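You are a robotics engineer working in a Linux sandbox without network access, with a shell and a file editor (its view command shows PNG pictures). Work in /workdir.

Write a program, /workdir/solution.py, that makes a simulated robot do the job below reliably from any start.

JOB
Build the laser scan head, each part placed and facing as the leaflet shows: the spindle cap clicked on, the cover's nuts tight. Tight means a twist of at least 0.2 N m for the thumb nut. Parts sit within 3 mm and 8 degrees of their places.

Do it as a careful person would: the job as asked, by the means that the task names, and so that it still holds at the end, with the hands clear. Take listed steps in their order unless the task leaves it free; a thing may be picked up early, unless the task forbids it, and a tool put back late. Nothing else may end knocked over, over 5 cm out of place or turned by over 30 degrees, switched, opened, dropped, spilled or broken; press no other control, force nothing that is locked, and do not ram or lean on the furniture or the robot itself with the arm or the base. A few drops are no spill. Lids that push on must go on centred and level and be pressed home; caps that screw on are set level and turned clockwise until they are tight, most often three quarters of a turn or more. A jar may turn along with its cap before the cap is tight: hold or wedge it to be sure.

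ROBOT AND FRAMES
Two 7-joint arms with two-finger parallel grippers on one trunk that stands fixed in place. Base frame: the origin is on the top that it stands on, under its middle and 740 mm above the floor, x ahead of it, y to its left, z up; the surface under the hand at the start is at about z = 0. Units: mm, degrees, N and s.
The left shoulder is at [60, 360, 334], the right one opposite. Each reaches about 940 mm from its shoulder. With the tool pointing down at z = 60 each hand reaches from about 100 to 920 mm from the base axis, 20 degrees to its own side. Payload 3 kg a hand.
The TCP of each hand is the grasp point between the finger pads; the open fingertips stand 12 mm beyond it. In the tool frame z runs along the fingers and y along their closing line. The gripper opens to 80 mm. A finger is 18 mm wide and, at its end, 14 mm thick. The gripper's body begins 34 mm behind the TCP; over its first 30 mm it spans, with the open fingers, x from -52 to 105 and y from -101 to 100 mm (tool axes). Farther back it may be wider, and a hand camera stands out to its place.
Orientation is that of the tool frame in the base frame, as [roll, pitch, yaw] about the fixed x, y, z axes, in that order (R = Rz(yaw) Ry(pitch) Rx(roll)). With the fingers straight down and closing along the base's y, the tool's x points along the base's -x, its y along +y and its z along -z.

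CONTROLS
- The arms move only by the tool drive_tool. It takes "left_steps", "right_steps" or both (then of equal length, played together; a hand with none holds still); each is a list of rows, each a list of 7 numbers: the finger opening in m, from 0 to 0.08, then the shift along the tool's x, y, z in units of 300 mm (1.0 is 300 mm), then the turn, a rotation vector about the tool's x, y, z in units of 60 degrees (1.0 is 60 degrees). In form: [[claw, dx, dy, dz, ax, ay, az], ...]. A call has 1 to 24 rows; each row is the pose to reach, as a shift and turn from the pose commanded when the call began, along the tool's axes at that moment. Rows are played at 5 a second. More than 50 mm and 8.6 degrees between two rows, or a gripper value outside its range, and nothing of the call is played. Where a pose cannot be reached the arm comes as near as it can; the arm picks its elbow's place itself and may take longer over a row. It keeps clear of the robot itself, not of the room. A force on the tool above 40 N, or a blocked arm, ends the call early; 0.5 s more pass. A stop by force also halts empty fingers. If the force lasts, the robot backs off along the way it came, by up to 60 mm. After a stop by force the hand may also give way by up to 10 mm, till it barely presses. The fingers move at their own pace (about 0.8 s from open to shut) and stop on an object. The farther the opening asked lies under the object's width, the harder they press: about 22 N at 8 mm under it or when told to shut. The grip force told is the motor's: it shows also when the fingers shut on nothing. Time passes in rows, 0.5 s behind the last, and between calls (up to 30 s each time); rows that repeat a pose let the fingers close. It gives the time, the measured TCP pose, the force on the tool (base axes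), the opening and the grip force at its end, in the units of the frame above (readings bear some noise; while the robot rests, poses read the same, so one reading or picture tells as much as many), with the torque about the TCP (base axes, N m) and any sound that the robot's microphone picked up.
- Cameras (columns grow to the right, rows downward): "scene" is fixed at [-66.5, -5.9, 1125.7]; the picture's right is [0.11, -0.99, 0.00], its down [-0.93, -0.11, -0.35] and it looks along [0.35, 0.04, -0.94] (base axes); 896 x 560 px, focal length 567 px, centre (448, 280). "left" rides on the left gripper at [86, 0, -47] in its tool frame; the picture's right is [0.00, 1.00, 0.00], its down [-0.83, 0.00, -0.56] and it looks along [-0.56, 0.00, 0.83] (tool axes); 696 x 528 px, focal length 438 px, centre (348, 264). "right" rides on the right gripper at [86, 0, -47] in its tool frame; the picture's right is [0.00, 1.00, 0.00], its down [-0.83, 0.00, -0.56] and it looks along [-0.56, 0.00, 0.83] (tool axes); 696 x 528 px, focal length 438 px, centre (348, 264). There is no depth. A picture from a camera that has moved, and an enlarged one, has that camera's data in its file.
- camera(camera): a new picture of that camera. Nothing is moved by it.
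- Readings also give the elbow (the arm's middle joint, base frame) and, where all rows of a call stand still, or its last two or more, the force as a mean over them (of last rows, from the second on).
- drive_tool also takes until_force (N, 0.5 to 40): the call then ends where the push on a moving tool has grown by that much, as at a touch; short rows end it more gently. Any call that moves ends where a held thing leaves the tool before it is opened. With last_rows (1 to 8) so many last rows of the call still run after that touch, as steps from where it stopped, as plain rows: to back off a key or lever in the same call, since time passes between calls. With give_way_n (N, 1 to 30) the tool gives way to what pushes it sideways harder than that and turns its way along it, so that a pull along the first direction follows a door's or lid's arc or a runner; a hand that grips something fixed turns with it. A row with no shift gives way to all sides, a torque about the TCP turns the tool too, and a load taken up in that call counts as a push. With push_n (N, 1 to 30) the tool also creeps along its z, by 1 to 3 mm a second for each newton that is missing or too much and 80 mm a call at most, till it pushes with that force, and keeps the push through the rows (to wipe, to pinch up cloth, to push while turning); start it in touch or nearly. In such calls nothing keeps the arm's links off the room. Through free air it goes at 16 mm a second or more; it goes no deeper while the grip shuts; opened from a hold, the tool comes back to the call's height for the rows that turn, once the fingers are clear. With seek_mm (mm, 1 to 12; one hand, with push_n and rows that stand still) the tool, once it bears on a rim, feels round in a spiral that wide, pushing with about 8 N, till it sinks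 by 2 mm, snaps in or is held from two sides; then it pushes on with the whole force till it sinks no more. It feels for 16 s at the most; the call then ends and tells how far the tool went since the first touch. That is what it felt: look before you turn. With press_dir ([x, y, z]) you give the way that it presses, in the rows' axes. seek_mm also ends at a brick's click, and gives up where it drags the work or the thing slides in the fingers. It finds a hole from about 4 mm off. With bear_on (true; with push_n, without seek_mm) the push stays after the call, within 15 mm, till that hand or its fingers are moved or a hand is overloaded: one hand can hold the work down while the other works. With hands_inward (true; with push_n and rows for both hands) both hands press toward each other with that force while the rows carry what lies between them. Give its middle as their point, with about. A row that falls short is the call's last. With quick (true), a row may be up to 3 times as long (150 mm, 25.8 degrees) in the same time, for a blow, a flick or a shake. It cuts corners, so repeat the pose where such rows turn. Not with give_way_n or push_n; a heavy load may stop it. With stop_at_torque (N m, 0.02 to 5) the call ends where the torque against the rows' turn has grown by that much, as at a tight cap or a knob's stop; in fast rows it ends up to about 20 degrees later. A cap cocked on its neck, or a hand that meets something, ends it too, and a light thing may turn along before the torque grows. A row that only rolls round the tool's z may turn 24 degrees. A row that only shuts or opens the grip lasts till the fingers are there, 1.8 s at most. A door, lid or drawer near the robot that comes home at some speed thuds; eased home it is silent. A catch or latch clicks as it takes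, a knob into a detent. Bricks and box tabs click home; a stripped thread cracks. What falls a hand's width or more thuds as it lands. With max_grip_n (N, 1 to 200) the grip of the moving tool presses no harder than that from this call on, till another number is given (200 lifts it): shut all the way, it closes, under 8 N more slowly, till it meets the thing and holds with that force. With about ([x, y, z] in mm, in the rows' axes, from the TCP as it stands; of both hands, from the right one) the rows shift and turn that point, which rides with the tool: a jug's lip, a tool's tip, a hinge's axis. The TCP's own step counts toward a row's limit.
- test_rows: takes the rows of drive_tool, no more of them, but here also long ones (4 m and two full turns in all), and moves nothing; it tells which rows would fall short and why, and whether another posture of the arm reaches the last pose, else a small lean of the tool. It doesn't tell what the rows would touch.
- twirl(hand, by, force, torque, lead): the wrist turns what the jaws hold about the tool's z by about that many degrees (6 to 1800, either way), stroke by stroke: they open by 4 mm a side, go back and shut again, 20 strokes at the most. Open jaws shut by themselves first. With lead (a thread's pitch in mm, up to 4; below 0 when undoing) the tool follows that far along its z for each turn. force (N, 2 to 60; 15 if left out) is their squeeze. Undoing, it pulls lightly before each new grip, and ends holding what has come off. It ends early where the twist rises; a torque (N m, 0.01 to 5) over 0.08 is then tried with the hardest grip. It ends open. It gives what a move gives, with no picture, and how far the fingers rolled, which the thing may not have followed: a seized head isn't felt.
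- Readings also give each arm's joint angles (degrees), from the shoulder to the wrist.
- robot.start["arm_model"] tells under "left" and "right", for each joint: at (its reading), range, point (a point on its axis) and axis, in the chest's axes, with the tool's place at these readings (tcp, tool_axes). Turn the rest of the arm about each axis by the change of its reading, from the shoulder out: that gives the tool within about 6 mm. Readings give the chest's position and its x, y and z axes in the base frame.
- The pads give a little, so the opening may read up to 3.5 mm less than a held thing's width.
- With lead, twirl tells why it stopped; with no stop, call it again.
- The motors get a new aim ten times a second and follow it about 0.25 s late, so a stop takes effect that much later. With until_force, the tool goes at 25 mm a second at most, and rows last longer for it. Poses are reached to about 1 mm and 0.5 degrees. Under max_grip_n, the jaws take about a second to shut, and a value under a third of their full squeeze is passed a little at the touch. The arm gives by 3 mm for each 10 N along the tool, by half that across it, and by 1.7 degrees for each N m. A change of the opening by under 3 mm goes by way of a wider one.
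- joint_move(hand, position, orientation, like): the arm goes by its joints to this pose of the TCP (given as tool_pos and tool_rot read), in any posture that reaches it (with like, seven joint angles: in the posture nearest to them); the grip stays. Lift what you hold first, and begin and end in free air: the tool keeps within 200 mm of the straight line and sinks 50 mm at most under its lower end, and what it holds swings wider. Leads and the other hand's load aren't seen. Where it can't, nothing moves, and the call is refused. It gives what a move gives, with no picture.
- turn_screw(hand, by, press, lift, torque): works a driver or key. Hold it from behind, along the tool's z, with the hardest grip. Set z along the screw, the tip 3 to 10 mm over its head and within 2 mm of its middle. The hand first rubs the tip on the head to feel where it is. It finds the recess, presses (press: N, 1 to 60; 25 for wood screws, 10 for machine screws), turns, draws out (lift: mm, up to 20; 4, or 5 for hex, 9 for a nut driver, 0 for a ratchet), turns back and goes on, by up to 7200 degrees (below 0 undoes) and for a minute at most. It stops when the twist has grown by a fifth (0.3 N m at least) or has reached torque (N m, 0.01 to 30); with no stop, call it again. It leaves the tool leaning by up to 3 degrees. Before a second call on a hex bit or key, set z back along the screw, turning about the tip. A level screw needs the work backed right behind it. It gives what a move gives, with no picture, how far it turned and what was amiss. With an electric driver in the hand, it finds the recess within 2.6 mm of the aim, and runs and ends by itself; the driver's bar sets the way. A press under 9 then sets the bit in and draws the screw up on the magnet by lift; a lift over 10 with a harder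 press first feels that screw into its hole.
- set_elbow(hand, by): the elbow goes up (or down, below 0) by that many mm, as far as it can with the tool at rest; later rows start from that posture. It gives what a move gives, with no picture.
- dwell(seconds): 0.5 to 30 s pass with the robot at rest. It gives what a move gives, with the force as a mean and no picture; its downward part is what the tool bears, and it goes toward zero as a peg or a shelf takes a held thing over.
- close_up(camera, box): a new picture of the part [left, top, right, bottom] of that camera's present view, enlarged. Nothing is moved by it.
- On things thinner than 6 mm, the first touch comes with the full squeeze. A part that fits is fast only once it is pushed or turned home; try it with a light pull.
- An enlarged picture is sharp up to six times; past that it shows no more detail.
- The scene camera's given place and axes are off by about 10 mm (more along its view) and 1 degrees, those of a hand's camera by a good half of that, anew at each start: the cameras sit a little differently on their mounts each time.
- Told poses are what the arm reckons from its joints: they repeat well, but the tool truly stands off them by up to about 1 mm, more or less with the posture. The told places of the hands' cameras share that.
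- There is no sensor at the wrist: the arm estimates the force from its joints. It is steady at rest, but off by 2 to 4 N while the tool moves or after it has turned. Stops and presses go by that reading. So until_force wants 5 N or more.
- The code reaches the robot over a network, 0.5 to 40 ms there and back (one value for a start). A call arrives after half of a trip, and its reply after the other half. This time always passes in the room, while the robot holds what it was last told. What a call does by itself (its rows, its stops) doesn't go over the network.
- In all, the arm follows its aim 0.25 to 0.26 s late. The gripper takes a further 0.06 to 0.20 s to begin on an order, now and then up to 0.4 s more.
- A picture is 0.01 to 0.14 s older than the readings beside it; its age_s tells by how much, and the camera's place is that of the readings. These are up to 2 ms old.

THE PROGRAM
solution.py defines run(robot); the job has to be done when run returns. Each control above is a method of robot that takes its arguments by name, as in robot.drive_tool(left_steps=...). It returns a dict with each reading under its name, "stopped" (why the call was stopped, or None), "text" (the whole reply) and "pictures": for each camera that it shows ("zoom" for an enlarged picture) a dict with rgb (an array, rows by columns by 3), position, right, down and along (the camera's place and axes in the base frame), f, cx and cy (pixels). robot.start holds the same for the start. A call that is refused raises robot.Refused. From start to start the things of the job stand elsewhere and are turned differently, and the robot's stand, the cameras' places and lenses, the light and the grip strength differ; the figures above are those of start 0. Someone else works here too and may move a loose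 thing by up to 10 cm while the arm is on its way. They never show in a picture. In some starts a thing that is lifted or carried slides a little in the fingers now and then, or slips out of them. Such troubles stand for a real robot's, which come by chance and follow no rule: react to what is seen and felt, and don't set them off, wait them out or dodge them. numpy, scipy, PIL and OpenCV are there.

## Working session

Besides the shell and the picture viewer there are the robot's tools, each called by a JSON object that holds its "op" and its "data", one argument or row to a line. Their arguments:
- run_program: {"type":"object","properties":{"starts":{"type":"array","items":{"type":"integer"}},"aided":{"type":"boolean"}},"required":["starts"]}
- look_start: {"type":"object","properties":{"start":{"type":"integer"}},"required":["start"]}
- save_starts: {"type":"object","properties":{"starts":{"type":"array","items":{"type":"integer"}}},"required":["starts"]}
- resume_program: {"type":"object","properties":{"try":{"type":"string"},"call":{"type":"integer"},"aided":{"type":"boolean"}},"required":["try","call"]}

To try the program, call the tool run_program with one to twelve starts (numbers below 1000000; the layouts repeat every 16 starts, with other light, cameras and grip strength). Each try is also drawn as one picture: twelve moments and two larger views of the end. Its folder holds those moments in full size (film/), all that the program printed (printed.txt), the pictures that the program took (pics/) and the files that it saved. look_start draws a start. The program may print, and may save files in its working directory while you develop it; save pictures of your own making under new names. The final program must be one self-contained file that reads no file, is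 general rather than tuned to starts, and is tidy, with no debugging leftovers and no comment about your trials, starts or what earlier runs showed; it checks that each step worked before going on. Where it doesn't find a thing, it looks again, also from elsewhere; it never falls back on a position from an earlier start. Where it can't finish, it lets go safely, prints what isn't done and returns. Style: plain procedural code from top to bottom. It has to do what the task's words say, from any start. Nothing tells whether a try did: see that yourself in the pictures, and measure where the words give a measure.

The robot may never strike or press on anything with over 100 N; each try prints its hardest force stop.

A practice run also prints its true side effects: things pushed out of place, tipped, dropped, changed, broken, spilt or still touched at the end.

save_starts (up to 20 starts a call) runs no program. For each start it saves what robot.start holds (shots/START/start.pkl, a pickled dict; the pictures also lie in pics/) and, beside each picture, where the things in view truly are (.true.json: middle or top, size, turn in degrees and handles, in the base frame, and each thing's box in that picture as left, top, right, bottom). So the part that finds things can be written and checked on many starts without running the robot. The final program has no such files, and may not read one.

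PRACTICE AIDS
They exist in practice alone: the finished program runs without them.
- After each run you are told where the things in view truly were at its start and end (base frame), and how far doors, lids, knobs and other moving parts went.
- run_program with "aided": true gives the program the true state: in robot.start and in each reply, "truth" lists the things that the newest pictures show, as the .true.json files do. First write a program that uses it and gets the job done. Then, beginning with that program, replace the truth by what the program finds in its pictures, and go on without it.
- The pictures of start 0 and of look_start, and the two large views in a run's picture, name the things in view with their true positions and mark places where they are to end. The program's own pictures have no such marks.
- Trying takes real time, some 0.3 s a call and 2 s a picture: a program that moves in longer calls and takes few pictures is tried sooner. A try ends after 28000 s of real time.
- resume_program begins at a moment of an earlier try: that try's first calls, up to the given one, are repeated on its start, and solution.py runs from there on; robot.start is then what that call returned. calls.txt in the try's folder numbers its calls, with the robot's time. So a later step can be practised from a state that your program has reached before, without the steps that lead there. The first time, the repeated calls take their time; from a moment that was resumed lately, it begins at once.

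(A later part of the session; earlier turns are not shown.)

```bash
cd /workdir; cat src/30_arm.py src/40_motion.py
```

```text
# ---------------------------------------------------------------- the arms' kinematics

# Balls that cover each link of an arm that stands straight up: link, x, y, z from the shoulder, radius.
ARM_BALLS = np.array([
    (0, 0, 0, -153, 60), (0, 0, -30, -75, 60), (0, 0, -70, 0, 62),
    (1, 0, 70, 0, 62), (1, 0, 30, 77, 60), (1, 0, 0, 147, 60),
    (2, 0, 0, 227, 60), (2, 40, 25, 277, 60), (2, 82, 55, 316, 58),
    (3, 82, -55, 316, 58), (3, 40, -25, 357, 60), (3, 0, 0, 412, 60),
    (4, 0, 0, 467, 60), (4, 0, 40, 527, 50), (4, 0, 80, 587, 36), (4, 0, 88, 647, 38), (4, 0, 80, 700, 50),
    (5, 0, 0, 700, 52), (5, -88, 0, 677, 50), (5, -88, 0, 732, 50),
    (6, -88, 0, 777, 48), (6, -33, 0, 787, 32), (6, -25, 0, 825, 18), (6, 7, 0, 848, 24),
    (6, -88, -74, 812, 32), (6, -88, 74, 812, 32), (6, -88, 0, 820, 36),
    (6, -88, -76, 848, 30), (6, -88, -38, 845, 32), (6, -88, 38, 845, 32), (6, -88, 76, 848, 30),
    (6, -88, -30, 895, 22), (6, -88, 30, 895, 22)], float)
BALL_LINK = ARM_BALLS[:, 0].astype(int)
BALL_RADIUS = ARM_BALLS[:, 4]
OF_GRIPPER = ARM_BALLS[:, 3] > 800


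def read_arm(start, hand):
    model = start["arm_model"][hand]
    chest = pose(start["chest position"], np.array(start["chest axes"]).T)
    tool = pose(model["tcp"], Rotation.from_matrix(np.array(model["tool_axes"]).T).as_matrix())
    arm = {"at": np.array(model["at"]), "range": np.array(model["range"]), "tool": chest @ tool,
           "points": apply(chest, model["point"]), "axes": unit(np.array(model["axis"]) @ chest[:3, :3].T)}
    upright = link_motions(arm, np.zeros(7))[0]
    arm["tool"] = upright[6] @ arm["tool"]
    arm["points"] = np.array([apply(m, p) for m, p in zip(upright, arm["points"])])
    arm["axes"] = np.array([m[:3, :3] @ a for m, a in zip(upright, arm["axes"])])
    arm["at"] = np.zeros(7)
    arm["shoulder"] = arm["points"][1]
    return arm


def link_motions(arm, joints):
    """For rows of joint angles: how each of the seven links has moved from where the model has it."""
    angles = np.radians(np.atleast_2d(joints) - arm["at"])
    motion = np.tile(np.eye(4), (len(angles), 1, 1))
    motions = []
    for point, axis, angle in zip(arm["points"], arm["axes"], angles.T):
        cross = np.cross(np.eye(3), axis)
        step = np.tile(np.eye(4), (len(angles), 1, 1))
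        step[:, :3, :3] += np.sin(angle)[:, None, None] * cross + (1 - np.cos(angle))[:, None, None] * (cross @ cross)
        step[:, :3, 3] = point - step[:, :3, :3] @ point
        motion = motion @ step
        motions.append(motion)
    return np.stack(motions, 1)


def tool_poses(arm, joints):
    return link_motions(arm, joints)[:, 6] @ arm["tool"]


def ball_centres(arm, joints):
    motions = link_motions(arm, joints)[:, BALL_LINK]
    return np.einsum("nbij,bj->nbi", motions[..., :3, :3], ARM_BALLS[:, 1:4] + arm["shoulder"]) + motions[..., :3, 3]


def solve_joints(arm, targets, seeds, rounds=30):
    """Joint angles near the seeds that put the tool at the targets, and which of them got there."""
    joints = np.array(np.atleast_2d(seeds), float)
    low, high = arm["range"][:, 0] + 3, arm["range"][:, 1] - 3
    ease = np.array([1.0, 1.0, 0.5, 1.0, 0.5, 1.0, 1.0])
    targets = np.broadcast_to(targets, (len(joints), 4, 4))
    for _ in range(rounds):
        motions = link_motions(arm, joints)
        tool = motions[:, 6] @ arm["tool"]
        twist = Rotation.from_matrix(targets[:, :3, :3] @ tool[:, :3, :3].transpose(0, 2, 1)).as_rotvec()
        error = np.hstack([targets[:, :3, 3] - tool[:, :3, 3], 300 * twist])
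        miss = np.linalg.norm(error, axis=1)
        if miss.max() < 0.3:
            break
        axes = np.einsum("njab,jb->nja", motions[..., :3, :3], arm["axes"])
        points = np.einsum("njab,jb->nja", motions[..., :3, :3], arm["points"]) + motions[..., :3, 3]
        jacobian = np.concatenate([np.cross(axes, tool[:, None, :3, 3] - points), 300 * axes], 2)
        pull = np.einsum("nja,na->nj", jacobian, error)
        free = ease * ~(((joints <= low) & (pull < 0)) | ((joints >= high) & (pull > 0)))
        jacobian = jacobian * free[..., None]
        normal = jacobian.transpose(0, 2, 1) @ jacobian + 60 * np.eye(6)
        step = np.degrees(free * (jacobian @ np.linalg.solve(normal, error[..., None]))[..., 0])
        step /= np.maximum(1, np.abs(step).max(1, keepdims=True) / 25)
        joints = np.clip(joints + step, low, high)
    return joints, miss < 1.0


def postures(arm, target):
    """Joint angles that put the tool at the target, from plain ones to ones with a twisted wrist."""
    away = target[:3, 3] - 200 * target[:3, 2] - arm["shoulder"]
    bearing = np.degrees(np.arctan2(away[1], away[0]))
    reach = np.clip(np.hypot(away[0], away[1]), 250, 800)
    bend = [np.interp(reach, (250, 500, 800), column) for column in ((-10, 15, 70), (160, 130, 40), (25, 35, 65))]
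    sense = arm["axes"][0, 2]
    seeds = []
    for wrist in (0, 45, -45, 90, -90, 135, -135):
        for elbow in (0, 45, -45):
            roll = (yaw_of(target) - 180 - bearing) * -sense - wrist
            for lap in (-360, 0, 360):
                last = (roll + 225) % 360 - 225 + lap
                if arm["range"][6, 0] - 50 < last < arm["range"][6, 1] + 50:
                    seeds.append((bearing * sense - elbow, bend[0], elbow, bend[1], wrist, bend[2], last))
    joints, reached = solve_joints(arm, target, seeds)
    return joints[reached]


def strain(arm, joints):
    """How awkward postures are: twisted, or near a joint's end."""
    joints = np.atleast_2d(joints)
    room = np.minimum(joints - arm["range"][:, 0], arm["range"][:, 1] - joints)
    return (np.abs(joints[:, 2]) / 60) ** 2 + (np.abs(joints[:, 4]) / 70) ** 2 + (np.maximum(0, 1 - room / 14) ** 2).sum(1) * 4

# ---------------------------------------------------------------- moving the arms

FINGER = prism([(0, 12), (14.5, 12), (26.5, -22), (26.5, -35), (0, -35)], (-9.5, 9.5), 0)
HAND_SOLIDS = [prism([(a * x, b * y) for x, y in ((32, 35), (20, 103)) for a in (-1, 1) for b in (-1, 1)], (-100, -34)),
               box((-53, -28), (-18, 18), (-83, -44)), prism([(25, -100), (86, -83), (106, -69), (93, -48), (25, -85)], (-22, 22), 1)]
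FINGER_MODEL, HAND_MODEL = build([(FINGER, GREY)], 8), build([(corners, GREY) for corners in HAND_SOLIDS], 8)
LEAFLET_ZONE = np.array([(480 + 20 * k, y, min(40 * k, 270)) for k in range(15) for y in range(-400, 400, 20)], float)
PARKED = np.array([0, -42, 0, 100, 0, 122, 0], float)


def other(hand):
    return HANDS[1 - HANDS.index(hand)]


def call(cell, control, **arguments):
    """Calls a control of the robot, keeps its readings, and listens for the spindle cap's catch."""
    reply = getattr(cell["robot"], control)(**arguments)
    if "left_tool_pos" in reply:
        cell["readings"] = reply
    sounds = str(reply.get("heard"))
    if sounds.rfind("snap") > sounds.rfind("pop"):
        cell["loose"].discard("spindle cap")
    elif "pop" in sounds:
        cell["loose"].add("spindle cap")
    return reply


def tool_pose(cell, hand):
    readings = cell["readings"]
    return pose(readings[hand + "_tool_pos"], Rotation.from_euler("xyz", readings[hand + "_tool_rot"], degrees=True).as_matrix())


def joints_now(cell, hand):
    return np.array(cell["readings"][hand + "_joint angles"], float)


def grip_width(cell, hand):
    return cell["readings"][hand + "_grip_width"]


def stand_solids(cell):
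    """The feet of the arms, and the camera pole with its foot and bracket."""
    foot = np.vstack([prism(ring(76), (0, 15)), prism(ring(62), (140,)), box((-155, 12), (-99, 99), (0, 15))])
    pole = np.vstack([prism(ring(18, 12) + (15 - 0.2 * z, 0), (z,)) for z in (105, 900)])
    return [foot + (*arm["shoulder"][:2], 0) for arm in cell["arms"].values()] + [
        prism(ring(52), (0, 52)), box((-35, 35), (-32, 32), (52, 88)), box((-110, 70), (-28, 28), (88, 105)), pole]


def surroundings(cell, without=()):
    """A search tree of points on the robot's stand and on the things on the bench."""
    unknown = [] if "leaflet" in cell["things"] else [LEAFLET_ZONE]
    return cKDTree(np.vstack([cell["keep off"]] + unknown + [apply(placed, BODIES[kind_of(name)]) for name, placed in cell["things"].items()
                                                          if name not in without]), balanced_tree=False, compact_nodes=False)


def wall_distance(cell, points):
    """How far points lie from the walls and the bench."""
    return np.min([points @ wall[:3] + wall[3] for wall in cell["walls"]] + [points[..., 2]], 0)


def free_space(cell, scene, points, bound):
    return np.minimum(wall_distance(cell, points), scene.query(points, distance_upper_bound=bound)[0])


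def hand_clearance(cell, scene, tool, opening):
    """The least distance of the gripper from its surroundings; the fingers may come near the bench."""
    points = apply(inverse(tool), scene.data[scene.query_ball_point(apply(tool, (0, 0, -50)), 135)])
    folded = np.c_[points[:, 0], np.abs(points[:, 1]) - opening / 2, points[:, 2]]
    return min(distances(HAND_MODEL, points).min(initial=30), distances(FINGER_MODEL, folded).min(initial=30),
               wall_distance(cell, apply(tool, HAND_MODEL["corners"])).min())


def body_distance(cell, hand, joints, centres, radii):
    """For rows of joint angles: the least distance of a row of balls from the arm's own shoulder and from the other arm."""
    inner = BALL_LINK <= 1
    own = np.linalg.norm(centres[:, :, None] - ball_centres(cell["arms"][hand], joints)[:, None, inner], axis=3) - BALL_RADIUS[inner]
    twin = ball_centres(cell["arms"][other(hand)], joints_now(cell, other(hand)))[0]
    twin = np.linalg.norm(centres[:, :, None] - twin, axis=3) - BALL_RADIUS - 25 * ~inner
    return (np.minimum(own.min(2) + 1000 * (radii < 0), twin.min(2)) - np.abs(radii)).min(1)


def arm_clearance(cell, hand, scene, joints):
    """For rows of joint angles: the arm's least distance from the robot, and that of its links from the surroundings."""
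    centres = ball_centres(cell["arms"][hand], joints)
    links = (BALL_LINK >= 2) & ~OF_GRIPPER
    least = (free_space(cell, scene, centres[:, links], 110) - BALL_RADIUS[links]).min(1)
    radii = np.where(BALL_LINK >= 4, BALL_RADIUS, -BALL_RADIUS)
    return np.minimum(least, body_distance(cell, hand, joints, centres[:, BALL_LINK >= 2], radii[BALL_LINK >= 2]))


def thinned(points, count):
    return points[::len(points) // count + 1]


def way_clearance(cell, hand, scene, joints):
    """The same for an arm on its way, with its gripper and what that holds."""
    tools = tool_poses(cell["arms"][hand], joints)

    def carried(points):
        return np.einsum("nij,pj->npi", tools[:, :3, :3], points) + tools[:, None, :3, 3]

    finger = FINGER + (0, cell["opening"][hand] / 2, 0)
    gripper = np.vstack([HAND_MODEL["corners"], thinned(HAND_MODEL["points"], 90), finger, finger * (1, -1, 1)])
    least = np.minimum(arm_clearance(cell, hand, scene, joints), free_space(cell, scene, carried(gripper), 40).min(1) - 3)
    if cell["held"][hand]:
        name, hold = cell["held"][hand]
        load = carried(apply(hold, thinned(BODIES[kind_of(name)], 150 if name == "clear cover" else 30)))
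        least = np.minimum(least, free_space(cell, scene, load, 40).min(1))
        least = np.minimum(least, body_distance(cell, hand, joints, load, np.zeros(load.shape[1])))
    return least


def way_is_free(cell, hand, scene, start, end):
    """Whether the joints can run evenly from start to end; near its ends the way may be as tight as they are."""
    count = int(np.abs(end - start)[:6].max() / 2 + abs(end - start)[6] / 5) + 3
    clearance = way_clearance(cell, hand, scene, np.linspace(start, end, count))
    steps = np.arange(count)
    wanted = np.minimum(18, np.minimum(clearance[0] + np.maximum(steps - 6, 0), clearance[-1] + np.maximum(steps[::-1] - 6, 0)) - 3)
    return bool((clearance >= wanted).all())


def ways(cell, hand, goal):
    """Free ways to the goal posture as lists of postures, the most direct first."""
    arm, start = cell["arms"][hand], joints_now(cell, hand)
    scene, verdicts = surroundings(cell), {}

    def free(a, b):
        key = (a.tobytes(), b.tobytes())
        if key not in verdicts:
            verdicts[key] = way_is_free(cell, hand, scene, a, b)
        return verdicts[key]

    def roomy(stops, room):
        return list(stops[way_clearance(cell, hand, scene, stops) > room]) if len(stops) else []

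    def aside(joints):
        tool = tool_poses(arm, joints)[0]
        outward = unit([*(tool[:2, 3] - arm["shoulder"][:2]), 0])
        moves = [(0, 0, 50), (0, 0, 130), 70 * outward + (0, 0, 30), 150 * outward + (0, 0, 80), (0, 0, 130) - 90 * outward]
        found, reached = solve_joints(arm, np.array([shift(*move) @ tool for move in moves]), np.tile(joints, (len(moves), 1)))
        return roomy(found[reached], min(18, way_clearance(cell, hand, scene, joints[None])[0] - 1))

    middle = (start + goal) / 2
    inward = 25 * np.sign(-arm["shoulder"][1] * arm["axes"][0, 2])
    hubs = roomy(np.array([(first, second, 0, fourth, 0, 180 - second - fourth, roll) for first in (middle[0], inward)
                           for second, fourth in ((-8, 142), (-25, 135)) for roll in (middle[6], start[6], goal[6])], float), 25)
    leaving, arriving = [[]] + [[j] for j in aside(start)], [[]] + [[j] for j in aside(goal)]
    options = [[start, *a, *hub, *b, goal] for a in leaving for b in arriving for hub in [[]] + [[h] for h in hubs]]
    options.sort(key=lambda way: (np.abs(np.diff(way, axis=0)) * (1, 1, 1, 1, 0.6, 0.6, 0.3)).max(1).sum() + 25 * len(way))
    return (way for way in options if all(free(a, b) for a, b in zip(way, way[1:])))


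def short_legs(arm, start, end):
    """Splits an even run of the joints into legs on each of which the tool keeps near a straight line."""
    path = tool_poses(arm, np.linspace(start, end, 13))[:, :3, 3]
    bow = np.linalg.norm(path - np.linspace(path[0], path[-1], 13), axis=1).max()
    if bow < 90 and path[:, 2].min() > min(path[0, 2], path[-1, 2]) - 25:
        return [end]
    return short_legs(arm, start, (start + end) / 2) + short_legs(arm, (start + end) / 2, end)


def run_leg(cell, hand, joints, aim):
    """Moves the arm by its joints, or along a line where that is refused and the leg is short. Returns the reply or None."""
    angles = Rotation.from_matrix(aim[:3, :3]).as_euler("xyz", degrees=True)
    try:
        return call(cell, "joint_move", hand=hand, position=aim[:3, 3].tolist(), orientation=angles.tolist(), like=joints.tolist())
    except cell["robot"].Refused:
        distance, angle = gap(tool_pose(cell, hand), aim)
        short = distance < 190 and angle < 10 and np.abs(joints - joints_now(cell, hand)).max() < 45
        return glide(cell, hand, aim) if short and can_glide(cell, hand, aim) else None


def travel(cell, hand, goal, target=None):
    """Takes the arm to a posture, with the tool exactly at target if given. Tells whether it got there without a stop."""
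    arm, barred = cell["arms"][hand], []
    for _ in range(6):
        way = next((way for way in ways(cell, hand, goal) if not any(
            np.abs(a - from_).max() < 8 and np.abs(b - to).max() < 8 for a, b in zip(way, way[1:]) for from_, to in barred)), None)
        if way is None:
            return False
        for a, b, leg in [(a, b, leg) for a, b in zip(way, way[1:]) for leg in short_legs(arm, a, b)]:
            reply = run_leg(cell, hand, leg, target if target is not None and leg is goal else tool_poses(arm, leg)[0])
            if reply is None:
                barred += [(a, b), (joints_now(cell, hand), b)]
                break
            if reply["stopped"]:
                return False
        else:
            return True
    return False


def choose_posture(cell, hand, scene, targets, margin):
    """The best posture at the first target from which the tool can go on through the others: (cost, joints)."""
    arm = cell["arms"][hand]
    first = joints = postures(arm, targets[0])
    if not len(first):
        return np.inf, None
    costs, clearance = strain(arm, joints), arm_clearance(cell, hand, scene, joints)
    for target in targets[1:]:
        moved, reached = solve_joints(arm, target, joints)
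        costs = np.maximum(costs, strain(arm, moved)) + np.where(reached, (np.abs(moved - joints)[:, :6].max(1) / 40) ** 2, np.inf)
        clearance, joints = np.minimum(clearance, arm_clearance(cell, hand, scene, moved)), moved
    costs = costs + np.where(clearance > margin, (np.maximum(0, 35 - clearance) / 15) ** 2, np.inf)
    costs = costs + np.abs(first - joints_now(cell, hand)).max(1) / 600
    return costs.min(), first[costs.argmin()]


def free_posture(cell, hand, target):
    """The best posture with the tool at a pose in free air: (cost, joints)."""
    scene = surroundings(cell)
    return choose_posture(cell, hand, scene, [target], 15) if hand_clearance(cell, scene, target, 80) > 20 else (np.inf, None)


def reach(cell, hand, target):
    cost, posture = free_posture(cell, hand, target)
    return np.isfinite(cost) and travel(cell, hand, posture, target)


def park(cell, hand):
    if np.abs(joints_now(cell, hand) - PARKED)[:4].max() > 12:
        travel(cell, hand, np.r_[PARKED[:6], np.clip(joints_now(cell, hand)[6], -120, 60)])


def rows_to(cell, hand, target, stride):
    move = inverse(tool_pose(cell, hand)) @ target
    count = int(max(np.linalg.norm(move[:3, 3]) / stride, np.linalg.norm(turn_vector(move)) / 7)) + 1
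    count = min(count, 24)
    return [[cell["opening"][hand] / 1000, *(move[:3, 3] * k / count / 300).tolist(), *(turn_vector(move) * k / count / 60).tolist()]
            for k in range(1, count + 1)]


def glide(cell, hand, target, stride=25, **options):
    """Moves the tool along a straight line, by stride mm a row."""
    return call(cell, "drive_tool", **{hand + "_steps": rows_to(cell, hand, target, stride)}, **options)


def can_glide(cell, hand, target):
    return "short" not in call(cell, "test_rows", **{hand + "_steps": rows_to(cell, hand, target, 30)})["text"]


def set_fingers(cell, hand, opening, **options):
    cell["opening"][hand] = float(np.clip(opening, 0, 80))
    return call(cell, "drive_tool", **{hand + "_steps": [[cell["opening"][hand] / 1000, 0, 0, 0, 0, 0, 0]]}, **options)
```

```bash
cd /workdir; cat src/45_views.py src/60_survey.py src/62_lost.py src/90_run.py
```

```text
# ---------------------------------------------------------------- pictures

LENS = np.array([85.7, 0, -47.7])
SIGHT = np.array([-0.5616, 0, 0.8274])


def camera_offset(start, hand):
    """How far the told place of a hand's camera lies off that of its tool, beyond the mount's own measure."""
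    tool = pose(start[hand + "_tool_pos"], Rotation.from_euler("xyz", start[hand + "_tool_rot"], degrees=True).as_matrix())
    return np.array(start["pictures"][hand]["position"]) - apply(tool, LENS)


def blind(view, solids, margin=0.0):
    """Marks the parts of a view where these convex solids show as of no use for a search."""
    for corners in solids:
        corners = apply(inverse(view["camera"]), corners[:, None] + margin * BALL_POINTS).reshape(-1, 3)
        if corners[:, 2].min() > 5:
            cv2.fillConvexPoly(view["clear"], cv2.convexHull(np.clip(project(view, corners), -2e4, 2e4).astype(np.int32)), 0)


def place_camera(cell, view):
    """Works out where the view's camera stood, and which parts of the robot may be in its way."""
    view["camera"] = view["told"] @ cell["mounts"][view["hand"]]
    view["balls"] = np.vstack([np.c_[ball_centres(arm, view["joints"][hand])[0], BALL_RADIUS][BALL_LINK < (5 if hand == view["hand"] else 7)]
                               for hand, arm in cell["arms"].items()])
    view["screens"] = [(cell["stand"], np.eye(4))] + [(FINGER_MODEL, view["tool"] @ turn(z=side) @ shift(y=view["width"] / 2)) for side in (0, 180)]
    view["clear"] = np.ones(view["image"].shape[:2], np.uint8)
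    blind(view, [ball[:3] + ball[3] * BALL_POINTS for ball in view["balls"]], 3)
    blind(view, [apply(placed, corners) for model, placed in view["screens"] for corners in model["solids"]], 2)


def make_view(cell, hand, picture):
    axes = Rotation.from_matrix(np.array([picture["right"], picture["down"], picture["along"]]).T).as_matrix()
    told = pose(np.array(picture["position"]) - cell["offsets"][hand], axes)
    image = cv2.GaussianBlur(picture["rgb"].astype(np.float32), (0, 0), 0.6)
    grain = np.median(np.linalg.norm(image[::3, 2::3][:, :200] - image[::3, :-2:3][:, :200], axis=2))
    view = {"hand": hand, "told": told, "image": image, "f": picture["f"], "noise": 1.0 + 0.6 * grain,
            "centre": np.array([picture["cx"], picture["cy"]]) - 0.5, "tool": tool_pose(cell, hand),
            "width": grip_width(cell, hand), "joints": {side: joints_now(cell, side) for side in HANDS}}
    place_camera(cell, view)
    return view


def take_view(cell, hand):
    return make_view(cell, hand, call(cell, "camera", camera=hand)["pictures"][hand])


def join_pictures(first, second, axis):
    """Joins two pictures edge to edge; the brighter one is dimmed to the other's exposure."""
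    a, b = first.take([-2, -1], axis).mean(axis), second.take([0, 1], axis).mean(axis)
    usable = (np.minimum(a, b) > 8) & (np.maximum(a, b) < 250)
    gain = np.array([np.median(a[ok, k] / b[ok, k]) if ok.sum() > 30 else np.nan for k, ok in enumerate(usable.T)])
    gain = np.where(np.isnan(gain), np.nanmedian(np.r_[gain, 1.0]), gain).astype(np.float32)
    return np.concatenate([first / gain, second] if gain.mean() > 1 else [first, second * gain], axis)


def take_sharp_view(cell, hand):
    """A view of twice the sharpness, put together from four enlarged quarters."""
    height, width = cell["picture size"][hand]
    quarters = [[call(cell, "close_up", camera=hand, box=[x, y, x + width // 2, y + height // 2])["pictures"]["zoom"]
                 for x in (0, width // 2)] for y in (0, height // 2)]
    halves = [join_pictures(*(quarter["rgb"].astype(np.float32) for quarter in row), 1) for row in quarters]
    return make_view(cell, hand, dict(quarters[0][0], rgb=join_pictures(*halves, 0)))


def looking_at(point, yaw, distance, lean=0.0):
    """The tool pose whose camera has the point in the middle of its picture."""
    tool = downward((0, 0, 0), yaw, lean)
    return shift(*(np.asarray(point) - apply(tool, LENS + distance * SIGHT))) @ tool


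# ---------------------------------------------------------------- finding the things

# For each hand: places on the bench to look at, and the direction of the tool's x for it.
SURVEY = {"right": [(430, -300, 165), (270, -260, 0)], "left": [(440, 0, 180), (420, 380, 180), (260, 380, 0), (240, 40, -20)]}
ON_BENCH = (4, 4, 0.05, 0.05, 0.05, 8)
CLOSING_IN = (3, 2, 1.5, 1, 0.7, 0.5)


def make_way(cell, hand):
    """Gets ready to look with a hand: the other arm is out of the way, and its own fingers are out of the picture."""
    park(cell, other(hand))
    if grip_width(cell, hand) < 75 and not cell["held"][hand]:
        set_fingers(cell, hand, 80)


def look_round(cell):
    """Views of the whole bench; each round is taken from other places than the last."""
    along, turned = [(0, 0), (50, 35), (-30, -35)][cell["rounds"] % 3]
    cell["rounds"] += 1
    views = []
    for hand, stops in SURVEY.items():
        make_way(cell, hand)
        for x, y, yaw in stops:
            if any(reach(cell, hand, looking_at((x, y + along, 0), yaw + share * turned, 480, 15)) for share in (1, -1, 0)):
                views.append(take_sharp_view(cell, hand))
    return views


def level(placed, height=0.0):
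    return shift(*placed[:2, 3], height) @ turn(z=yaw_of(placed))


def set_chassis(cell, placed):
    cell["things"]["chassis"] = placed
    for name in cell["built"]:
        cell["things"][name] = placed @ HOMES[name]


def screens(cell, without):
    """The things that may hide another in a picture."""
    shown = [(MODELS[kind_of(name)], placed) for name, placed in cell["things"].items() if name not in (without, "leaflet")]
    return shown + [(MODELS[kind_of(held[0])], tool_pose(cell, hand) @ held[1]) for hand, held in cell["held"].items()
                    if held and held[0] != without]


def leave_out(views, name, placed):
    for view in views:
        blind(view, [apply(placed, corners) for corners in MODELS[kind_of(name)]["solids"]], 6 if name == "leaflet" else 3)


def search_each(views, kind, rests, centre, span, step):
    """Searches for a big thing view by view. Returns the best score, the pose and the view."""
    score, placed, view = max(((*search([view], [(MODELS[kind], rests)], centre, span, step)[0], view) for view in views), key=lambda r: r[0])
    return (score, placed, view) if score < 0 else (score, close_in([view], MODELS[kind], placed, 0.6 * step)[1], view)


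def find_chassis(cell, views):
    score, placed, _ = search_each(views, "chassis", standing("chassis", 6), (300, -45, 15), 330, 4)
    if score > 15000:
        set_chassis(cell, placed)
    return score > 15000


def find_room(cell, views):
    """Finds the leaflet, the wall behind it and the wall on the right."""
    leave_out(views, "chassis", cell["things"]["chassis"])
    score, placed, _ = search_each(views, "leaflet", [turn(z=yaw) for yaw in range(-110, -69, 2)], (640, 0, 5), 260, 4)
    if score > 4000:
        placed = fit(MODELS["leaflet"], views, placed, (8, 8, 0.1, 0.1, 0.1, 1.5), (10, 7, 5, 3))[0]
        cell["things"]["leaflet"] = placed
        cell["walls"][1] = np.array([-1, 0, 0, placed[0, 3] + 95])
    side, strength = right_wall(views)
    if strength > 0.3:
        cell["walls"][0] = np.array([0, 1, 0, -side - 8])


def poses_round(cell, hand, point, distance, leans):
    """Tool poses that look at a point from as many sides as there are leans, and how hard they are to take."""
    poses, total = [], 0.0
    for k, lean in enumerate(leans):
        for farther in (0, 80):
            options = [looking_at(point, 360 * k / len(leans) + more, distance + farther, lean + farther / 5) for more in (0, 20, -20)]
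            (cost, posture), tool = min(((free_posture(parked(cell), hand, tool), tool) for tool in options), key=lambda r: r[0][0])
            total += min(cost, 12)
            if np.isfinite(cost):
                poses.append((posture[6], tool))
                break
    return total, [tool for _, tool in sorted(poses, key=lambda r: r[0])]


def calibrate(cell, hand):
    """Works out how a hand's camera truly sits on its mount, from views of the chassis."""
    make_way(cell, hand)
    sightings = []
    for tool in poses_round(cell, hand, cell["things"]["chassis"][:3, 3], 300, (0, 28, 0, 28, 0))[1]:
        if reach(cell, hand, tool):
            view = take_view(cell, hand)
            rests = [turn(z=yaw_of(cell["things"]["chassis"]) + more) for more in (-3, 0, 3)]
            score, placed, _ = search_each([view], "chassis", rests, (*cell["things"]["chassis"][:2, 3], 15), 40, 3)
            if score < 10000:
                continue
            eye = view["camera"][:3, 3] - placed[:3, 3]
            placed, quality = max((fit(MODELS["chassis"], [view], shift(*unit(eye) * nearer) @ placed, (5, 5, 6, 1.2, 1.2, 1.5),
                                       (5, 4, 3, 2, 1.5, 1, 0.7, 0.5)) for nearer in (-8, 0, 8)), key=lambda r: r[1])
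            note("sighting", hand, round(score), round(quality, 2))  # DEV
            if quality > 0.45:
                sightings.append((view["told"], inverse(view["camera"]) @ placed))
    chassis = level(cell["things"]["chassis"])

    def misses(numbers):
        errors = [inverse(chassis @ nudge(numbers[6:])) @ told @ nudge(numbers[:6]) @ seen for told, seen in sightings]
        return np.concatenate([np.r_[error[:3, 3], 4 * turn_vector(error)] for error in errors]
                              + [numbers * (0.02, 0.02, 0.02, 0.3, 0.3, 0.3, 0, 0, 1.5, 10, 10, 0)])

    if len(sightings) < 3:
        return False
    numbers = least_squares(misses, np.zeros(12)).x
    worst = np.abs(misses(numbers)[:-12]).max()
    note("mount", hand, numbers, "worst", round(worst, 2))  # DEV
    cell["mounts"][hand] = nudge(numbers[:6])
    set_chassis(cell, level(chassis @ nudge(numbers[6:])))
    return worst < 1.6


def identify(views, spot):
    """Which small part stands near this spot: (score, kind, pose)."""
    results = search(views, [(MODELS[kind], standing(kind, 15)) for kind in SMALL_PARTS], spot, 36, 1.5)
    (score, placed), kind = max(zip(results, SMALL_PARTS), key=lambda r: r[0][0])
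    if score > 200:
        score, placed = close_in(views, MODELS[kind], placed, 1.5)
    return score, kind, placed


def is_there(views, name, placed):
    score, found = close_in(views, MODELS[kind_of(name)], placed, 1.5)
    return score > 250 and gap(found, placed)[0] < 8


def find_parts(cell, views, wanted):
    """Finds upright parts in views of the whole bench; what is known or found is left out of the views."""
    things = cell["things"]
    for view in views:
        place_camera(cell, view)
    doubted = {name: things.pop(name) for name in wanted if name in things and not is_there(views, name, things[name])}
    for name, placed in things.items():
        leave_out(views, name, placed)
    for centre in ((320, -330, 12), (320, 250, 12)):
        if "clear cover" in wanted and "clear cover" not in things:
            model = MODELS["clear cover"]
            (score, placed), = search(views, [(model, standing("clear cover", 3))], centre, 330, 2.5)
            if score > 1500:
                things["clear cover"] = level(fit(model, views, close_in(views, model, placed, 1.5)[1], ON_BENCH, (3, 2, 1.5, 1))[0])
                leave_out(views, "clear cover", things["clear cover"])
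    found = []
    for spot in spots_of_interest(cell, views) if any(name not in things for name in wanted) else ():
        if all(score < 600 or np.linalg.norm(spot - placed[:3, 3]) > MODELS[kind]["radius"] + 12 for score, kind, placed in found):
            found.append(identify(views, spot))
    for score, kind, placed in sorted(found, key=lambda r: -r[0]):
        names = [name for name in wanted if kind_of(name) == kind and name not in things]
        if score > 300 and names and all(np.linalg.norm(placed[:2, 3] - taken[:2, 3]) > 20 for taken in things.values()):
            things[names[0]] = level(fit(MODELS[kind], views, placed, ON_BENCH, (2, 1.5, 1), screens(cell, names[0]))[0])
            leave_out(views, names[0], things[names[0]])
            note(names[0], round(score), against(cell, names[0]))  # DEV
    if doubted: note("DOUBTED", list(doubted))  # DEV
    things.update(doubted | things)


def get_bearings(cell):
    """Finds the chassis and the room, calibrates both cameras, and finds the parts."""
    calibrated = set()
    for _ in range(4):
        views = look_round(cell)
        if find_chassis(cell, views):
            find_room(cell, views)
            calibrated |= {hand for hand in HANDS if hand not in calibrated and calibrate(cell, hand)}
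            if len(calibrated) == len(HANDS):
                for view in views:
                    place_camera(cell, view)
                find_room(cell, views)
                find_parts(cell, views, list(HOMES))
                return True
    return False


# ---------------------------------------------------------------- finding a part that has been moved or has fallen

def look_closely(cell, point, distance):
    """Sharp views of a point from up to four sides, by the hand that takes them most easily."""
    (_, tools), hand = min(((poses_round(cell, hand, point, distance, (-10,) * 4), hand) for hand in HANDS), key=lambda r: r[0][0])
    make_way(cell, hand)
    return [take_sharp_view(cell, hand) for tool in tools if reach(cell, hand, tool)]


def search_rests(views, kind, spot, span, step):
    """Searches for a part in all its rests, on a floor 15 mm under the spot. Returns (score, pose), the best first."""
    model = MODELS[kind]
    options = [(model, [shift(z=spot[2] - 15) @ turn(z=first + more) @ rest for more in np.arange(0, 90, 250 * step / model["radius"])])
               for rest in RESTS[kind] for first in (0, 90, 180, 270)]
    return sorted((result for result in search(views, options, spot, span, step) if result[1] is not None), key=lambda r: -r[0])


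def how_it_lies(cell, views, name, spots, span):
    """The pose in which a part best matches close views round some spots: (worth, quality, pose)."""
    model, results = MODELS[kind_of(name)], [(-np.inf, 0.0, None)]
    for spot in spots:
        spread = (4, 4, 0.5, 1, 1, 8) if spot[2] < 20 else (4, 4, 5, 10, 10, 8)
        for _, placed in search_rests(views, kind_of(name), spot, span, 1.2)[:8]:
            placed, quality = fit(model, views, placed, spread, (4, *CLOSING_IN), screens(cell, name), pose(apply(placed, model["middle"])))
            (score, _), = search(views, [(model, [shift(*-placed[:2, 3]) @ placed])], (*placed[:2, 3], spot[2]), 1.3, 1.2)
            results.append((score + 3000 * quality, quality, placed))
    for r in sorted(results[1:], key=lambda r: -r[0])[:3]: note("  lies", name, round(r[0] - 3000 * r[1]), round(r[1], 2), r[2][2, :3], against(cell, name, r[2]))  # DEV
    return max(results, key=lambda r: r[0])


def inspect(cell, name, spot):
    """Looks for a part closely at a spot, however it may lie. Tells whether it is there."""
    cell["things"].pop(name, None)
    checkpoint(cell)  # DEV
    _, quality, placed = how_it_lies(cell, look_closely(cell, spot, 220 + MODELS[kind_of(name)]["radius"]), name, [spot], 25)
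    if quality > 0.5:
        cell["things"][name] = level(placed, placed[2, 3]) if tilt_of(placed) < 4 else placed
    return name in cell["things"]


def locate(cell, name):
    """Looks over the whole bench anew, and for this part also on the chassis. Tells whether it was found."""
    things, kind = cell["things"], kind_of(name)
    things.pop(name, None)
    checkpoint(cell)  # DEV
    views = look_round(cell)
    starts = things["chassis"], search_each(views, "chassis", standing("chassis", 6), (*things["chassis"][:2, 3], 15), 150, 4)[1]
    fits = [fit(MODELS["chassis"], views, start, (4, 4, 0.05, 0.05, 0.05, 2), (5, 4, *CLOSING_IN), screens(cell, "chassis")) for start in starts if start is not None]
    note("chassis anew", [(round(q, 2), gap(p, things["chassis"])) for p, q in fits])  # DEV
    set_chassis(cell, level(fits[-1][0] if fits[-1][1] > fits[0][1] + 0.1 else fits[0][0]))
    find_parts(cell, views, [part for part in HOMES if part != name and part not in cell["built"]])
    leads = [result for spot in spots_of_interest(cell, views)[:8] for result in search_rests(views, kind, spot, 36, 1.8)[:1]]
    note("leads", name, [(round(s), p[:2, 3].round().tolist()) for s, p in leads])  # DEV
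    for score, placed in sorted(leads, key=lambda r: -r[0])[:3]:
        if score > 150 and inspect(cell, name, (*apply(placed, MODELS[kind]["middle"])[:2], 15)):
            return True
    floor = POST_TOP + COVER_THICKNESS if kind == "clear cover" or "clear cover" in cell["built"] else (PLATE_TOP + RIM_TOP) / 2
    spots = apply(things["chassis"], box((-100, 0, 100), (-45, 45), (floor + 15,)))
    _, quality, placed = how_it_lies(cell, look_closely(cell, spots.mean(0), 340), name, spots, 70)
    return quality > 0.4 and inspect(cell, name, (*apply(placed, MODELS[kind]["middle"])[:2], floor + 15))

# ---------------------------------------------------------------- the job

def set_up(robot):
    """All that the program knows. Until the room has been seen, it is taken to be as tight as it could be."""
    start = robot.start
    cell = {"robot": robot, "readings": start, "things": {}, "built": [], "loose": set(FASTENERS), "rounds": 0,
            "arms": {hand: read_arm(start, hand) for hand in HANDS}, "held": dict.fromkeys(HANDS), "widths": {},
            "opening": dict.fromkeys(HANDS, 80.0), "mounts": {hand: np.eye(4) for hand in HANDS},
            "offsets": {hand: camera_offset(start, hand) for hand in HANDS},
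            "picture size": {hand: start["pictures"][hand]["rgb"].shape[:2] for hand in HANDS},
            "walls": [np.array([0, 1, 0, 490.0]), np.array([-1, 0, 0, 750.0])], "refused": []}
    cell["stand"] = build([(corners, GREY) for corners in stand_solids(cell)], 4.0)
    collars = build([(prism(ring(101) + arm["shoulder"][:2], (32, 150)), GREY) for arm in cell["arms"].values()], 4.0)
    cell["keep off"] = np.vstack([model[points] for model in (cell["stand"], collars) for points in ("points", "skin")])
    return cell


def raise_hands(cell):
    for hand in HANDS:
        glide(cell, hand, shift(z=400 - tool_pose(cell, hand)[2, 3]) @ tool_pose(cell, hand), 40)


def build_up(cell):
    """Installs the parts in the leaflet's order, up to the first that fails."""
    for name in [name for name in HOMES if name not in cell["built"]]:
        if not install(cell, name):
            return
        cell["built"].append(name)
        set_chassis(cell, cell["things"]["chassis"])


def run(robot):
    cell = set_up(robot)
    raise_hands(cell)
    if get_bearings(cell):
        build_up(cell)
    for hand in HANDS:
        park(cell, hand)
    left = [name for name in HOMES if name not in cell["built"]]
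    print("Not done: " + ", ".join(left) if left else "The scan head is built.")
```

```bash
cd /workdir; cat src/65_plans.py; cat dev/notes.py dev/wrap.py dev/odd.py
```

```text
# ---------------------------------------------------------------- planning grips

HOVER = 90
OPEN_BY, LOOSEN_BY = 11, 8
UP = np.array([0.0, 0.0, HOVER])

# How far the fingers lean, and how far they stay short of the grip's place, so that their tips alone hold the part.
LEANS = [(lean, 0) for lean in (0, 15, -15, 30, -30, 42, -42, 50)] + [(lean, 7) for lean in (30, -30, 36, -36, 44, 52)]
TURNING_LEANS = (0, 15, -15, 30, -30, -36, -41, 41, 48, 54, 60)


def grips(kind, placed):
    """Ways to grip an upright part: (cost, tool pose, width)."""
    ways = []
    for like in like_poses(kind, placed):
        for cost, position, yaw, width in GRIPS[kind]:
            for lean, short in LEANS:
                for flip in (0, 180)[:1 + SYMMETRY[kind] % 2]:
                    tool = downward(apply(like, position), yaw_of(like) + yaw + flip, lean)
                    offset = -short * unit([*tool[:2, 2], 0]) + (0, 0, max(0, 2.3 - apply(tool, FINGER)[:, 2].min()))
                    ways.append((cost + abs(lean) / 6 + short, shift(*offset) @ tool, width))
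    return ways


def headroom(up):
    """How high the TCP must stay above the bench with this direction of the tool upward."""
    return max(2.3 - (FINGER @ up).min(), 5 - (HAND_MODEL["corners"] @ up).min())


def turning_grips(kind, placed):
    """Ways to grip a fallen part and set it down with another lean: (cost, tool pose, width, its pose then, its rest)."""
    heading = placed[:3, 2] if abs(placed[2, 2]) < 0.95 else placed[:3, 0]
    offsets, ways = box(np.arange(-30, 31, 2.0), (0,), np.arange(-36, 21, 2.0)), []
    for yaw in np.degrees(np.arctan2(heading[1], heading[0])) + np.arange(0, 360, 90):
        for lean in TURNING_LEANS:
            tool = downward(apply(placed, WEIGHTS[kind]), yaw, lean)
            body = apply(inverse(tool) @ placed, BODIES[kind])
            low, high = body[:, 1].min(), body[:, 1].max()
            contact = np.min([(np.abs(body[side, None] - offsets - (0, 0, 1))[..., ::2] < (8.5, 10)).all(2).sum(0)
                              for side in (body[:, 1] < low + 1, body[:, 1] > high - 1)], 0)
            costs = 30 / (contact + 0.01) + np.linalg.norm(offsets, axis=1) / 20
            fits = (contact >= 4) & (body[:, 2].min() - offsets[:, 2] > -30) & (apply(tool, offsets)[:, 2] > headroom(tool[2, :3]))
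            for second in TURNING_LEANS if fits.any() and high - low < 65 else ():
                after = downward((0, 0, 0), 0, second)
                turned = after @ inverse(tool) @ placed
                rest, angle = settles_in(kind, turned[2, :3])
                clear = fits & (offsets @ after[2, :3] - (body @ after[2, :3]).min() > headroom(after[2, :3]))
                if rest is not None and clear.any():
                    best = np.argmin(np.where(clear, costs, np.inf))
                    ways.append((costs[best] + (abs(lean) + abs(second)) / 20 + angle / 5, tool @ shift(*offsets[best]) @ shift(y=(low + high) / 2),
                                 high - low, lying(kind, turned), rest))
    return ways


def shifted(tool, offsets):
    return [shift(*offset) @ tool for offset in offsets]


def passes(scene, corners, offsets):
    """Whether a convex load can be shifted through these offsets; what it touches where it lies does not count."""
    def outside(corners):
        planes = ConvexHull(corners).equations
        return (points @ planes[:, :3].T + planes[:, 3]).max(1)

    points = scene.data[scene.query_ball_point(corners.mean(0), np.linalg.norm(np.ptp(corners, axis=0)) / 2 + np.abs(offsets).max() + 20)]
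    points = points[outside(corners) > 4]
    return all(outside(np.vstack([corners + a, corners + b])).min(initial=9) > 3.5 for a, b in zip([np.zeros(3), *offsets], offsets))


def ways_out(scene, corners, back):
    """The offsets through which a load can be lifted away: straight back, or after a step from under what overhangs it."""
    if passes(scene, corners, [back]):
        return [[back]]
    steps = np.c_[ring(45, 12), np.full(12, 12)]
    return [[step, step + back] for step in steps if passes(scene, corners, [step, step + back])]


def room_for(cell, scene, path, opening):
    """How much room the gripper has on straight lines through some poses."""
    least = np.inf
    for start, end in zip(path, path[1:]):
        for share in (1, 0.75, 0.5, 0.25, 0):
            if least > 0:
                least = min(least, hand_clearance(cell, scene, start + share * (end - start), opening))
    return least


def stance(cell, hand, scene, path, opening):
    """How hard it is for the hand to go through some poses, and from which posture it does so best."""
    room = room_for(cell, scene, path, opening)
    if room < 2 or any(side == hand and max(gap(path[1], failed)) < 10 for side, failed in cell["refused"]):
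        return np.inf, None
    cost, posture = choose_posture(cell, hand, scene, path, 4)
    return cost + (max(0, 9 - room) / 4) ** 2, posture


def way_down(name, tool):
    """The poses that the tool goes through to set a part down; a nut on its stud is also turned."""
    turns = (15, 30) if kind_of(name) == "thumb nut" and tool[2, 3] > STUD_TOP else ()
    return [shift(*UP) @ tool, tool] + [tool @ turn(z=angle) for angle in turns]


def parked(cell):
    """The cell as it will be when the idle arm has made room."""
    return {**cell, "readings": {hand + "_joint angles": PARKED for hand in HANDS}}


def plan_taking(cell, hand, scene, name, tool, width):
    """How the hand best comes down to a grip and lifts the part away; None if it can't."""
    corners = apply(cell["things"][name], HULLS[kind_of(name)])
    for back in [-HOVER * tool[:3, 2], UP][:1 + (tilt_of(tool) < 175)]:
        for way in ways_out(scene, corners, back) if room_for(cell, scene, shifted(tool, [back, 0 * UP]), width + OPEN_BY) > 2 else ():
            cost, posture = stance(cell, hand, scene, shifted(tool, [back, 0 * UP, *way[:-1]]), width + OPEN_BY)
            if np.isfinite(cost):
                return {"cost": cost + len(way) - 1, "hand": hand, "name": name, "grip": inverse(cell["things"][name]) @ tool,
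                        "width": width, "posture": posture, "back": back, "way": way}
    return None


def choose_plan(cell, name, options, limit=np.inf):
    """The hand, the grip and the posture with which a part is best moved; options are (cost, tool pose, width, goal poses)."""
    cell, scene = parked(cell), surroundings(cell, [name])
    known, best = {}, None

    def putting(hand, tool, opening):
        key = (hand, opening, (tool.round(1) + 0.0).tobytes())
        if key not in known:
            known[key] = stance(cell, hand, scene, way_down(name, tool), opening)[0]
        return known[key]

    for cost, tool, width, goals in sorted(options, key=lambda option: option[0]):
        for hand in HANDS if cost + 0.5 < limit else ():
            plan = plan_taking(cell, hand, scene, name, tool, width)
            if plan and cost + plan["cost"] < limit:
                costs = [cost + plan["cost"] + putting(hand, goal @ plan["grip"], width + LOOSEN_BY) for goal in goals]
                if min(costs) < limit:
                    best, limit = {**plan, "cost": min(costs), "goal": goals[np.argmin(costs)]}, min(costs)
    return best


def plan_seating(cell, name, limit=np.inf):
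    """A plan to take an upright part straight to its place. A nut is gripped from right above, so that it can be turned."""
    kind = kind_of(name)
    goals = like_poses(kind, cell["things"]["chassis"] @ HOMES[name])
    plan = choose_plan(cell, name, [(cost, tool, width, goals) for cost, tool, width in grips(kind, cell["things"][name])
                                    if kind != "thumb nut" or tilt_of(tool) > 178], limit)
    return plan and {**plan, "deed": "seat"}


def free_spots(cell, name, near):
    """Roomy places on the bench to stand a part on, each as a list of poses, the best first; near is where it comes from."""
    spots = box(np.arange(200, 541, 20), np.arange(-520, 521, 20), (25,))
    spots = spots[np.min([np.linalg.norm(spots[:, :2] - arm["shoulder"][:2], axis=1) for arm in cell["arms"].values()], 0) > 280]
    room = np.minimum(surroundings(cell, [name]).query(spots)[0], wall_distance(cell, spots + (0, 0, 500)) - 40) - MODELS[kind_of(name)]["radius"]
    worth = np.minimum(room, 90) - np.linalg.norm(spots - near, axis=1) / 20 - np.linalg.norm(spots - cell["things"]["chassis"][:3, 3], axis=1) / 12
    chosen = []
    for spot in spots[np.argsort(-worth)][room[np.argsort(-worth)] > 25]:
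        if len(chosen) < 4 and all(np.linalg.norm(spot - taken) > 100 for taken in chosen):
            chosen.append(spot)
    return [[shift(*spot[:2]) @ turn(z=yaw) for yaw in range(0, 360, 45)] for spot in chosen]


def with_seating(cell, plan, limit):
    """A plan that moves a part on the bench, with the cost of seating it afterwards added; None above the limit."""
    after = plan and plan_seating({**cell, "things": {**cell["things"], plan["name"]: plan["goal"]}}, plan["name"], limit - plan["cost"])
    return after and {**plan, "cost": plan["cost"] + after["cost"]}


def plan_moving(cell, name, limit=np.inf):
    """A plan to stand a part on a free spot from which it is easy to seat."""
    placed, best = cell["things"][name], None
    for spot in free_spots(cell, name, placed[:3, 3]):
        plan = with_seating(cell, choose_plan(cell, name, [(*grip, spot) for grip in grips(kind_of(name), placed)], limit), limit)
        if plan:
            best, limit = {**plan, "deed": "stand"}, plan["cost"] - 2
    return best


def plan_turning(cell, name, spot, limit):
    """A plan to turn a fallen part toward upright and set it down on a spot."""
    placed = cell["things"][name]
    return choose_plan(cell, name, [(cost + tilt_of(rest) / 10, tool, width, [goal @ turned for goal in spot])
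                                    for cost, tool, width, turned, rest in turning_grips(kind_of(name), placed)
                                    if tilt_of(rest) < max(tilt_of(placed) - 20, 1)], limit)


def plan_righting(cell, name):
    """A plan to turn a fallen part toward upright, or else to lay it where there is room to do so."""
    placed = cell["things"][name]
    spots = free_spots(cell, name, placed[:3, 3])[:2]
    ways = [way for way in turning_grips(kind_of(name), placed) if abs(tilt_of(way[4]) - tilt_of(placed)) <= 20]
    plan = next(filter(None, (plan_turning(cell, name, spot, 35) for spot in spots)), None)
    for spot in spots if ways and not plan else ():
        rest = min(ways, key=lambda way: way[0])[3]
        for goal in spot:
            if not plan and plan_turning({**cell, "things": {**cell["things"], name: goal @ rest}}, name, spot, 30):
                plan = choose_plan(cell, name, [(cost, tool, width, [goal @ facing(turned, rest)]) for cost, tool, width, turned, _ in ways])
    return plan and {**plan, "deed": "turn"}


def plan_pushing(cell, name, limit=np.inf):
    """A plan to push the cover by the side of its handle to where that is easier to grip."""
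    placed, scene, best = cell["things"][name], surroundings(cell, [name]), None
    for like in like_poses(name, placed):
        for distance in (35, 55, 80):
            push = distance * like[:3, 1]
            for flip, lean in [(90, 0), (90, -15), (90, -30), (-90, 0), (-90, 15), (-90, 30)] * passes(scene, apply(placed, HULLS[name]), [push]):
                tool = downward(apply(like, (0, -23 - abs(lean) / 5, 20 + abs(lean) / 12)), yaw_of(like) + flip, lean)
                way = [push + 5 * like[:3, 1], push + UP]
                for hand in HANDS:
                    cost, posture = stance(parked(cell), hand, scene, shifted(tool, [UP, 0 * UP, *way]), 20 + OPEN_BY)
                    plan = cost < limit and with_seating(cell, {
                        "cost": cost + abs(lean) / 10, "hand": hand, "name": name, "grip": inverse(placed) @ tool, "width": 20,
                        "posture": posture, "back": UP, "way": way, "goal": shift(*push) @ placed, "deed": "push"}, limit)
                    if plan:
                        best, limit = plan, plan["cost"] - 1
    return best


def next_move(cell, name):
    """What to do to get a part seated: to right it, to seat it, to move it to where that is easier, or to clear a neighbour away."""
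    fallen = tilt_of(cell["things"][name]) > 8
    plan = plan_righting(cell, name) if fallen else plan_seating(cell, name)
    if not fallen and (plan is None or plan["cost"] > 9):
        plan = (plan_pushing if name == "clear cover" else plan_moving)(cell, name, plan["cost"] - 3 if plan else np.inf) or plan
    loose = {thing: gap(placed, cell["things"][name])[0] for thing, placed in cell["things"].items()
             if thing in HOMES and thing != name and thing not in cell["built"]}
    for neighbour in sorted(loose, key=loose.get):
        if plan is None and loose[neighbour] < MODELS[kind_of(name)]["radius"] + 140 and tilt_of(cell["things"][neighbour]) < 8:
            plan = plan_moving(cell, neighbour)
    return plan

# ---- development helpers (not part of the final program)
np.set_printoptions(precision=2, suppress=True, linewidth=200)
NOTES = open('notes.txt', 'w') if __name__ != '__main__' else __import__('sys').stdout
LOG = []
def now(): return BASE + sum(not isinstance(r, str) for _, _, r in LOG) - 1
def note(*a): print(f'[{now()}]', *a, file=NOTES, flush=True)
def true_pose(name, near):
    kind = kind_of(name)
    for n, a, r in reversed(LOG):
        if isinstance(r, str): continue
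        c = [t for t in r.get('truth') or [] if t['name'].replace('scan head ', '') == kind]
        if c and (kind != 'thumb nut' or min(np.linalg.norm(np.array(t['centre'][:2]) - near[:2, 3]) for t in c) < 25):
            t = min(c, key=lambda t: np.linalg.norm(np.array(t['centre'][:2]) - near[:2, 3]))
            return shift(t['centre'][0], t['centre'][1], t['foot_top_z'][0]) @ turn(z=t['yaw']) @ shift(-{'laser module': 4.8, 'beam sensor': 2.8}.get(kind, 0)), t['tilt']
def against(cell, name, placed=None):
    P = cell['things'][name] if placed is None else placed
    Q = true_pose(name, P)
    if Q is None: return f'at {P[:3, 3]} yaw {yaw_of(P):.1f} tilt {tilt_of(P):.1f}'
    sym = 360 / SYMMETRY.get(kind_of(name), 1)
    return f'off truth {P[:3, 3] - Q[0][:3, 3]} yaw {(yaw_of(P) - yaw_of(Q[0]) + sym / 2) % sym - sym / 2:.1f} tilt {tilt_of(P):.1f}/{Q[1]}'
BASE = 0
def checkpoint(cell):
    import pickle
    keep = {k: v for k, v in cell.items() if k not in ('robot', 'readings')}
    keep['readings'] = {k: v for k, v in cell['readings'].items() if k not in ('pictures', 'truth')}
    pickle.dump(keep, open(f'ck_{now()}.pkl', 'wb'))
def restore(robot, path):
    import pickle
    global BASE
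    BASE = int(path.split('ck_')[1][:-4])
    cell = pickle.load(open(path, 'rb')); cell['robot'] = robot
    if 'keep off' not in cell:
        cell['keep off'] = cell['stand']; cell['stand'] = build([(c, GREY) for c in stand_solids(cell)], 4.0); cell['loose'] = set(FASTENERS) - set(cell['built'])
    return cell

# ---- development wrapper (not part of the final program)
_plain_run = run
def run(robot):
    import pickle, traceback, time
    log = []
    def pack(r):
        r = dict(r)
        r['pictures'] = {k: dict(p, rgb=cv2.imencode('.png', p['rgb'], [cv2.IMWRITE_PNG_COMPRESSION, 1])[1]) for k, p in r.get('pictures', {}).items()}
        return r
    class Proxy:
        Refused = robot.Refused
        start = robot.start
        def __getattr__(self, name):
            def control(**args):
                try:
                    r = getattr(robot, name)(**args)
                except robot.Refused as e:
                    log.append((name, args, str(e))); raise
                log.append((name, args, pack(r)))
                return r
            return control
    log.append(('start', {}, pack(robot.start)))
    globals()['LOG'] = log
    try:
        _plain_run(Proxy())
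    except Exception:
        traceback.print_exc(file=__import__('sys').stdout)
    print('cpu', round(time.process_time()), 'calls', len(log))
    pickle.dump(log, open('log.pkl', 'wb'))
"""prints the unusual lines of runs' notes"""
import sys,re,glob
for f in sorted(glob.glob(f'/workdir/runs/{sys.argv[1]}*/notes.txt')):
    print('==',f.split('/')[-2]); name=''; strokes=[]
    for l in open(f):
        l=l.rstrip()
        if '] ' not in l or not l.startswith('['): continue
        w=l.split('] ',1)[1]; n=[float(x) for x in re.findall(r'-?\d+\.?\d*',w)]; odd=False
        aided='off truth' in w
        if w.startswith('PLAN'): name=w[5:].split(' (')[0].split(' None')[0]; odd='None' in w or "'seat'" not in w
        elif w.startswith('hold'): odd=n[0]<.5 or max(map(abs,n[1:4]))>2 or max(map(abs,n[4:7]))>2.5 or aided and max(map(abs,n[7:9]))>1.7
        elif w.startswith('chassis') and 'anew' not in w: odd=n[0]<.6 or max(map(abs,n[1:4]))>2
        elif w.startswith('find again'): m=n[1:] if 'nut' in w else n; odd=m[1]<.5 or aided and max(map(abs,m[2:4]))>1.7
        elif w.startswith('down'): odd=abs(n[2])>(3.2 if 'cap' in name else 1.4) and not 4.5<n[2]<7
        elif w.startswith('click'): odd='-v' in sys.argv or 'snap' not in w
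        elif w.startswith('stroke'): strokes.append(w.split()[1:5])
        elif w.startswith('chassis anew'): odd=True
        elif w.startswith('seated'): odd=n[0]<.5 or max(map(abs,n[1:4]))>1.5
        elif w.startswith('shut'): odd=abs(n[0]-n[1])>1.9
        elif w.startswith('mount'): odd=n[-1]>1
        elif w.startswith('sighting'): odd=n[1]<.5
        elif w.startswith(('REFUSED','STOPPED','LOST','SEEK','SLID','DOUBTED','leads','  lies','MOVED')): odd=True
        if w.startswith('seated') and strokes: print('  strokes',strokes[0][1],[(s[0],s[2],s[3][0]) for s in strokes[-4:]]); strokes=[]
        if w.startswith('  lies'): odd=not last.startswith('  lies')
        if w.startswith('PLAN') and "'stand'" in w: odd=False
        last=w
        if odd: print(name[:8],re.sub(r'\s+',' ',re.sub(r'stopped in row.*?as the tool got','STOP',l))[:150])
```

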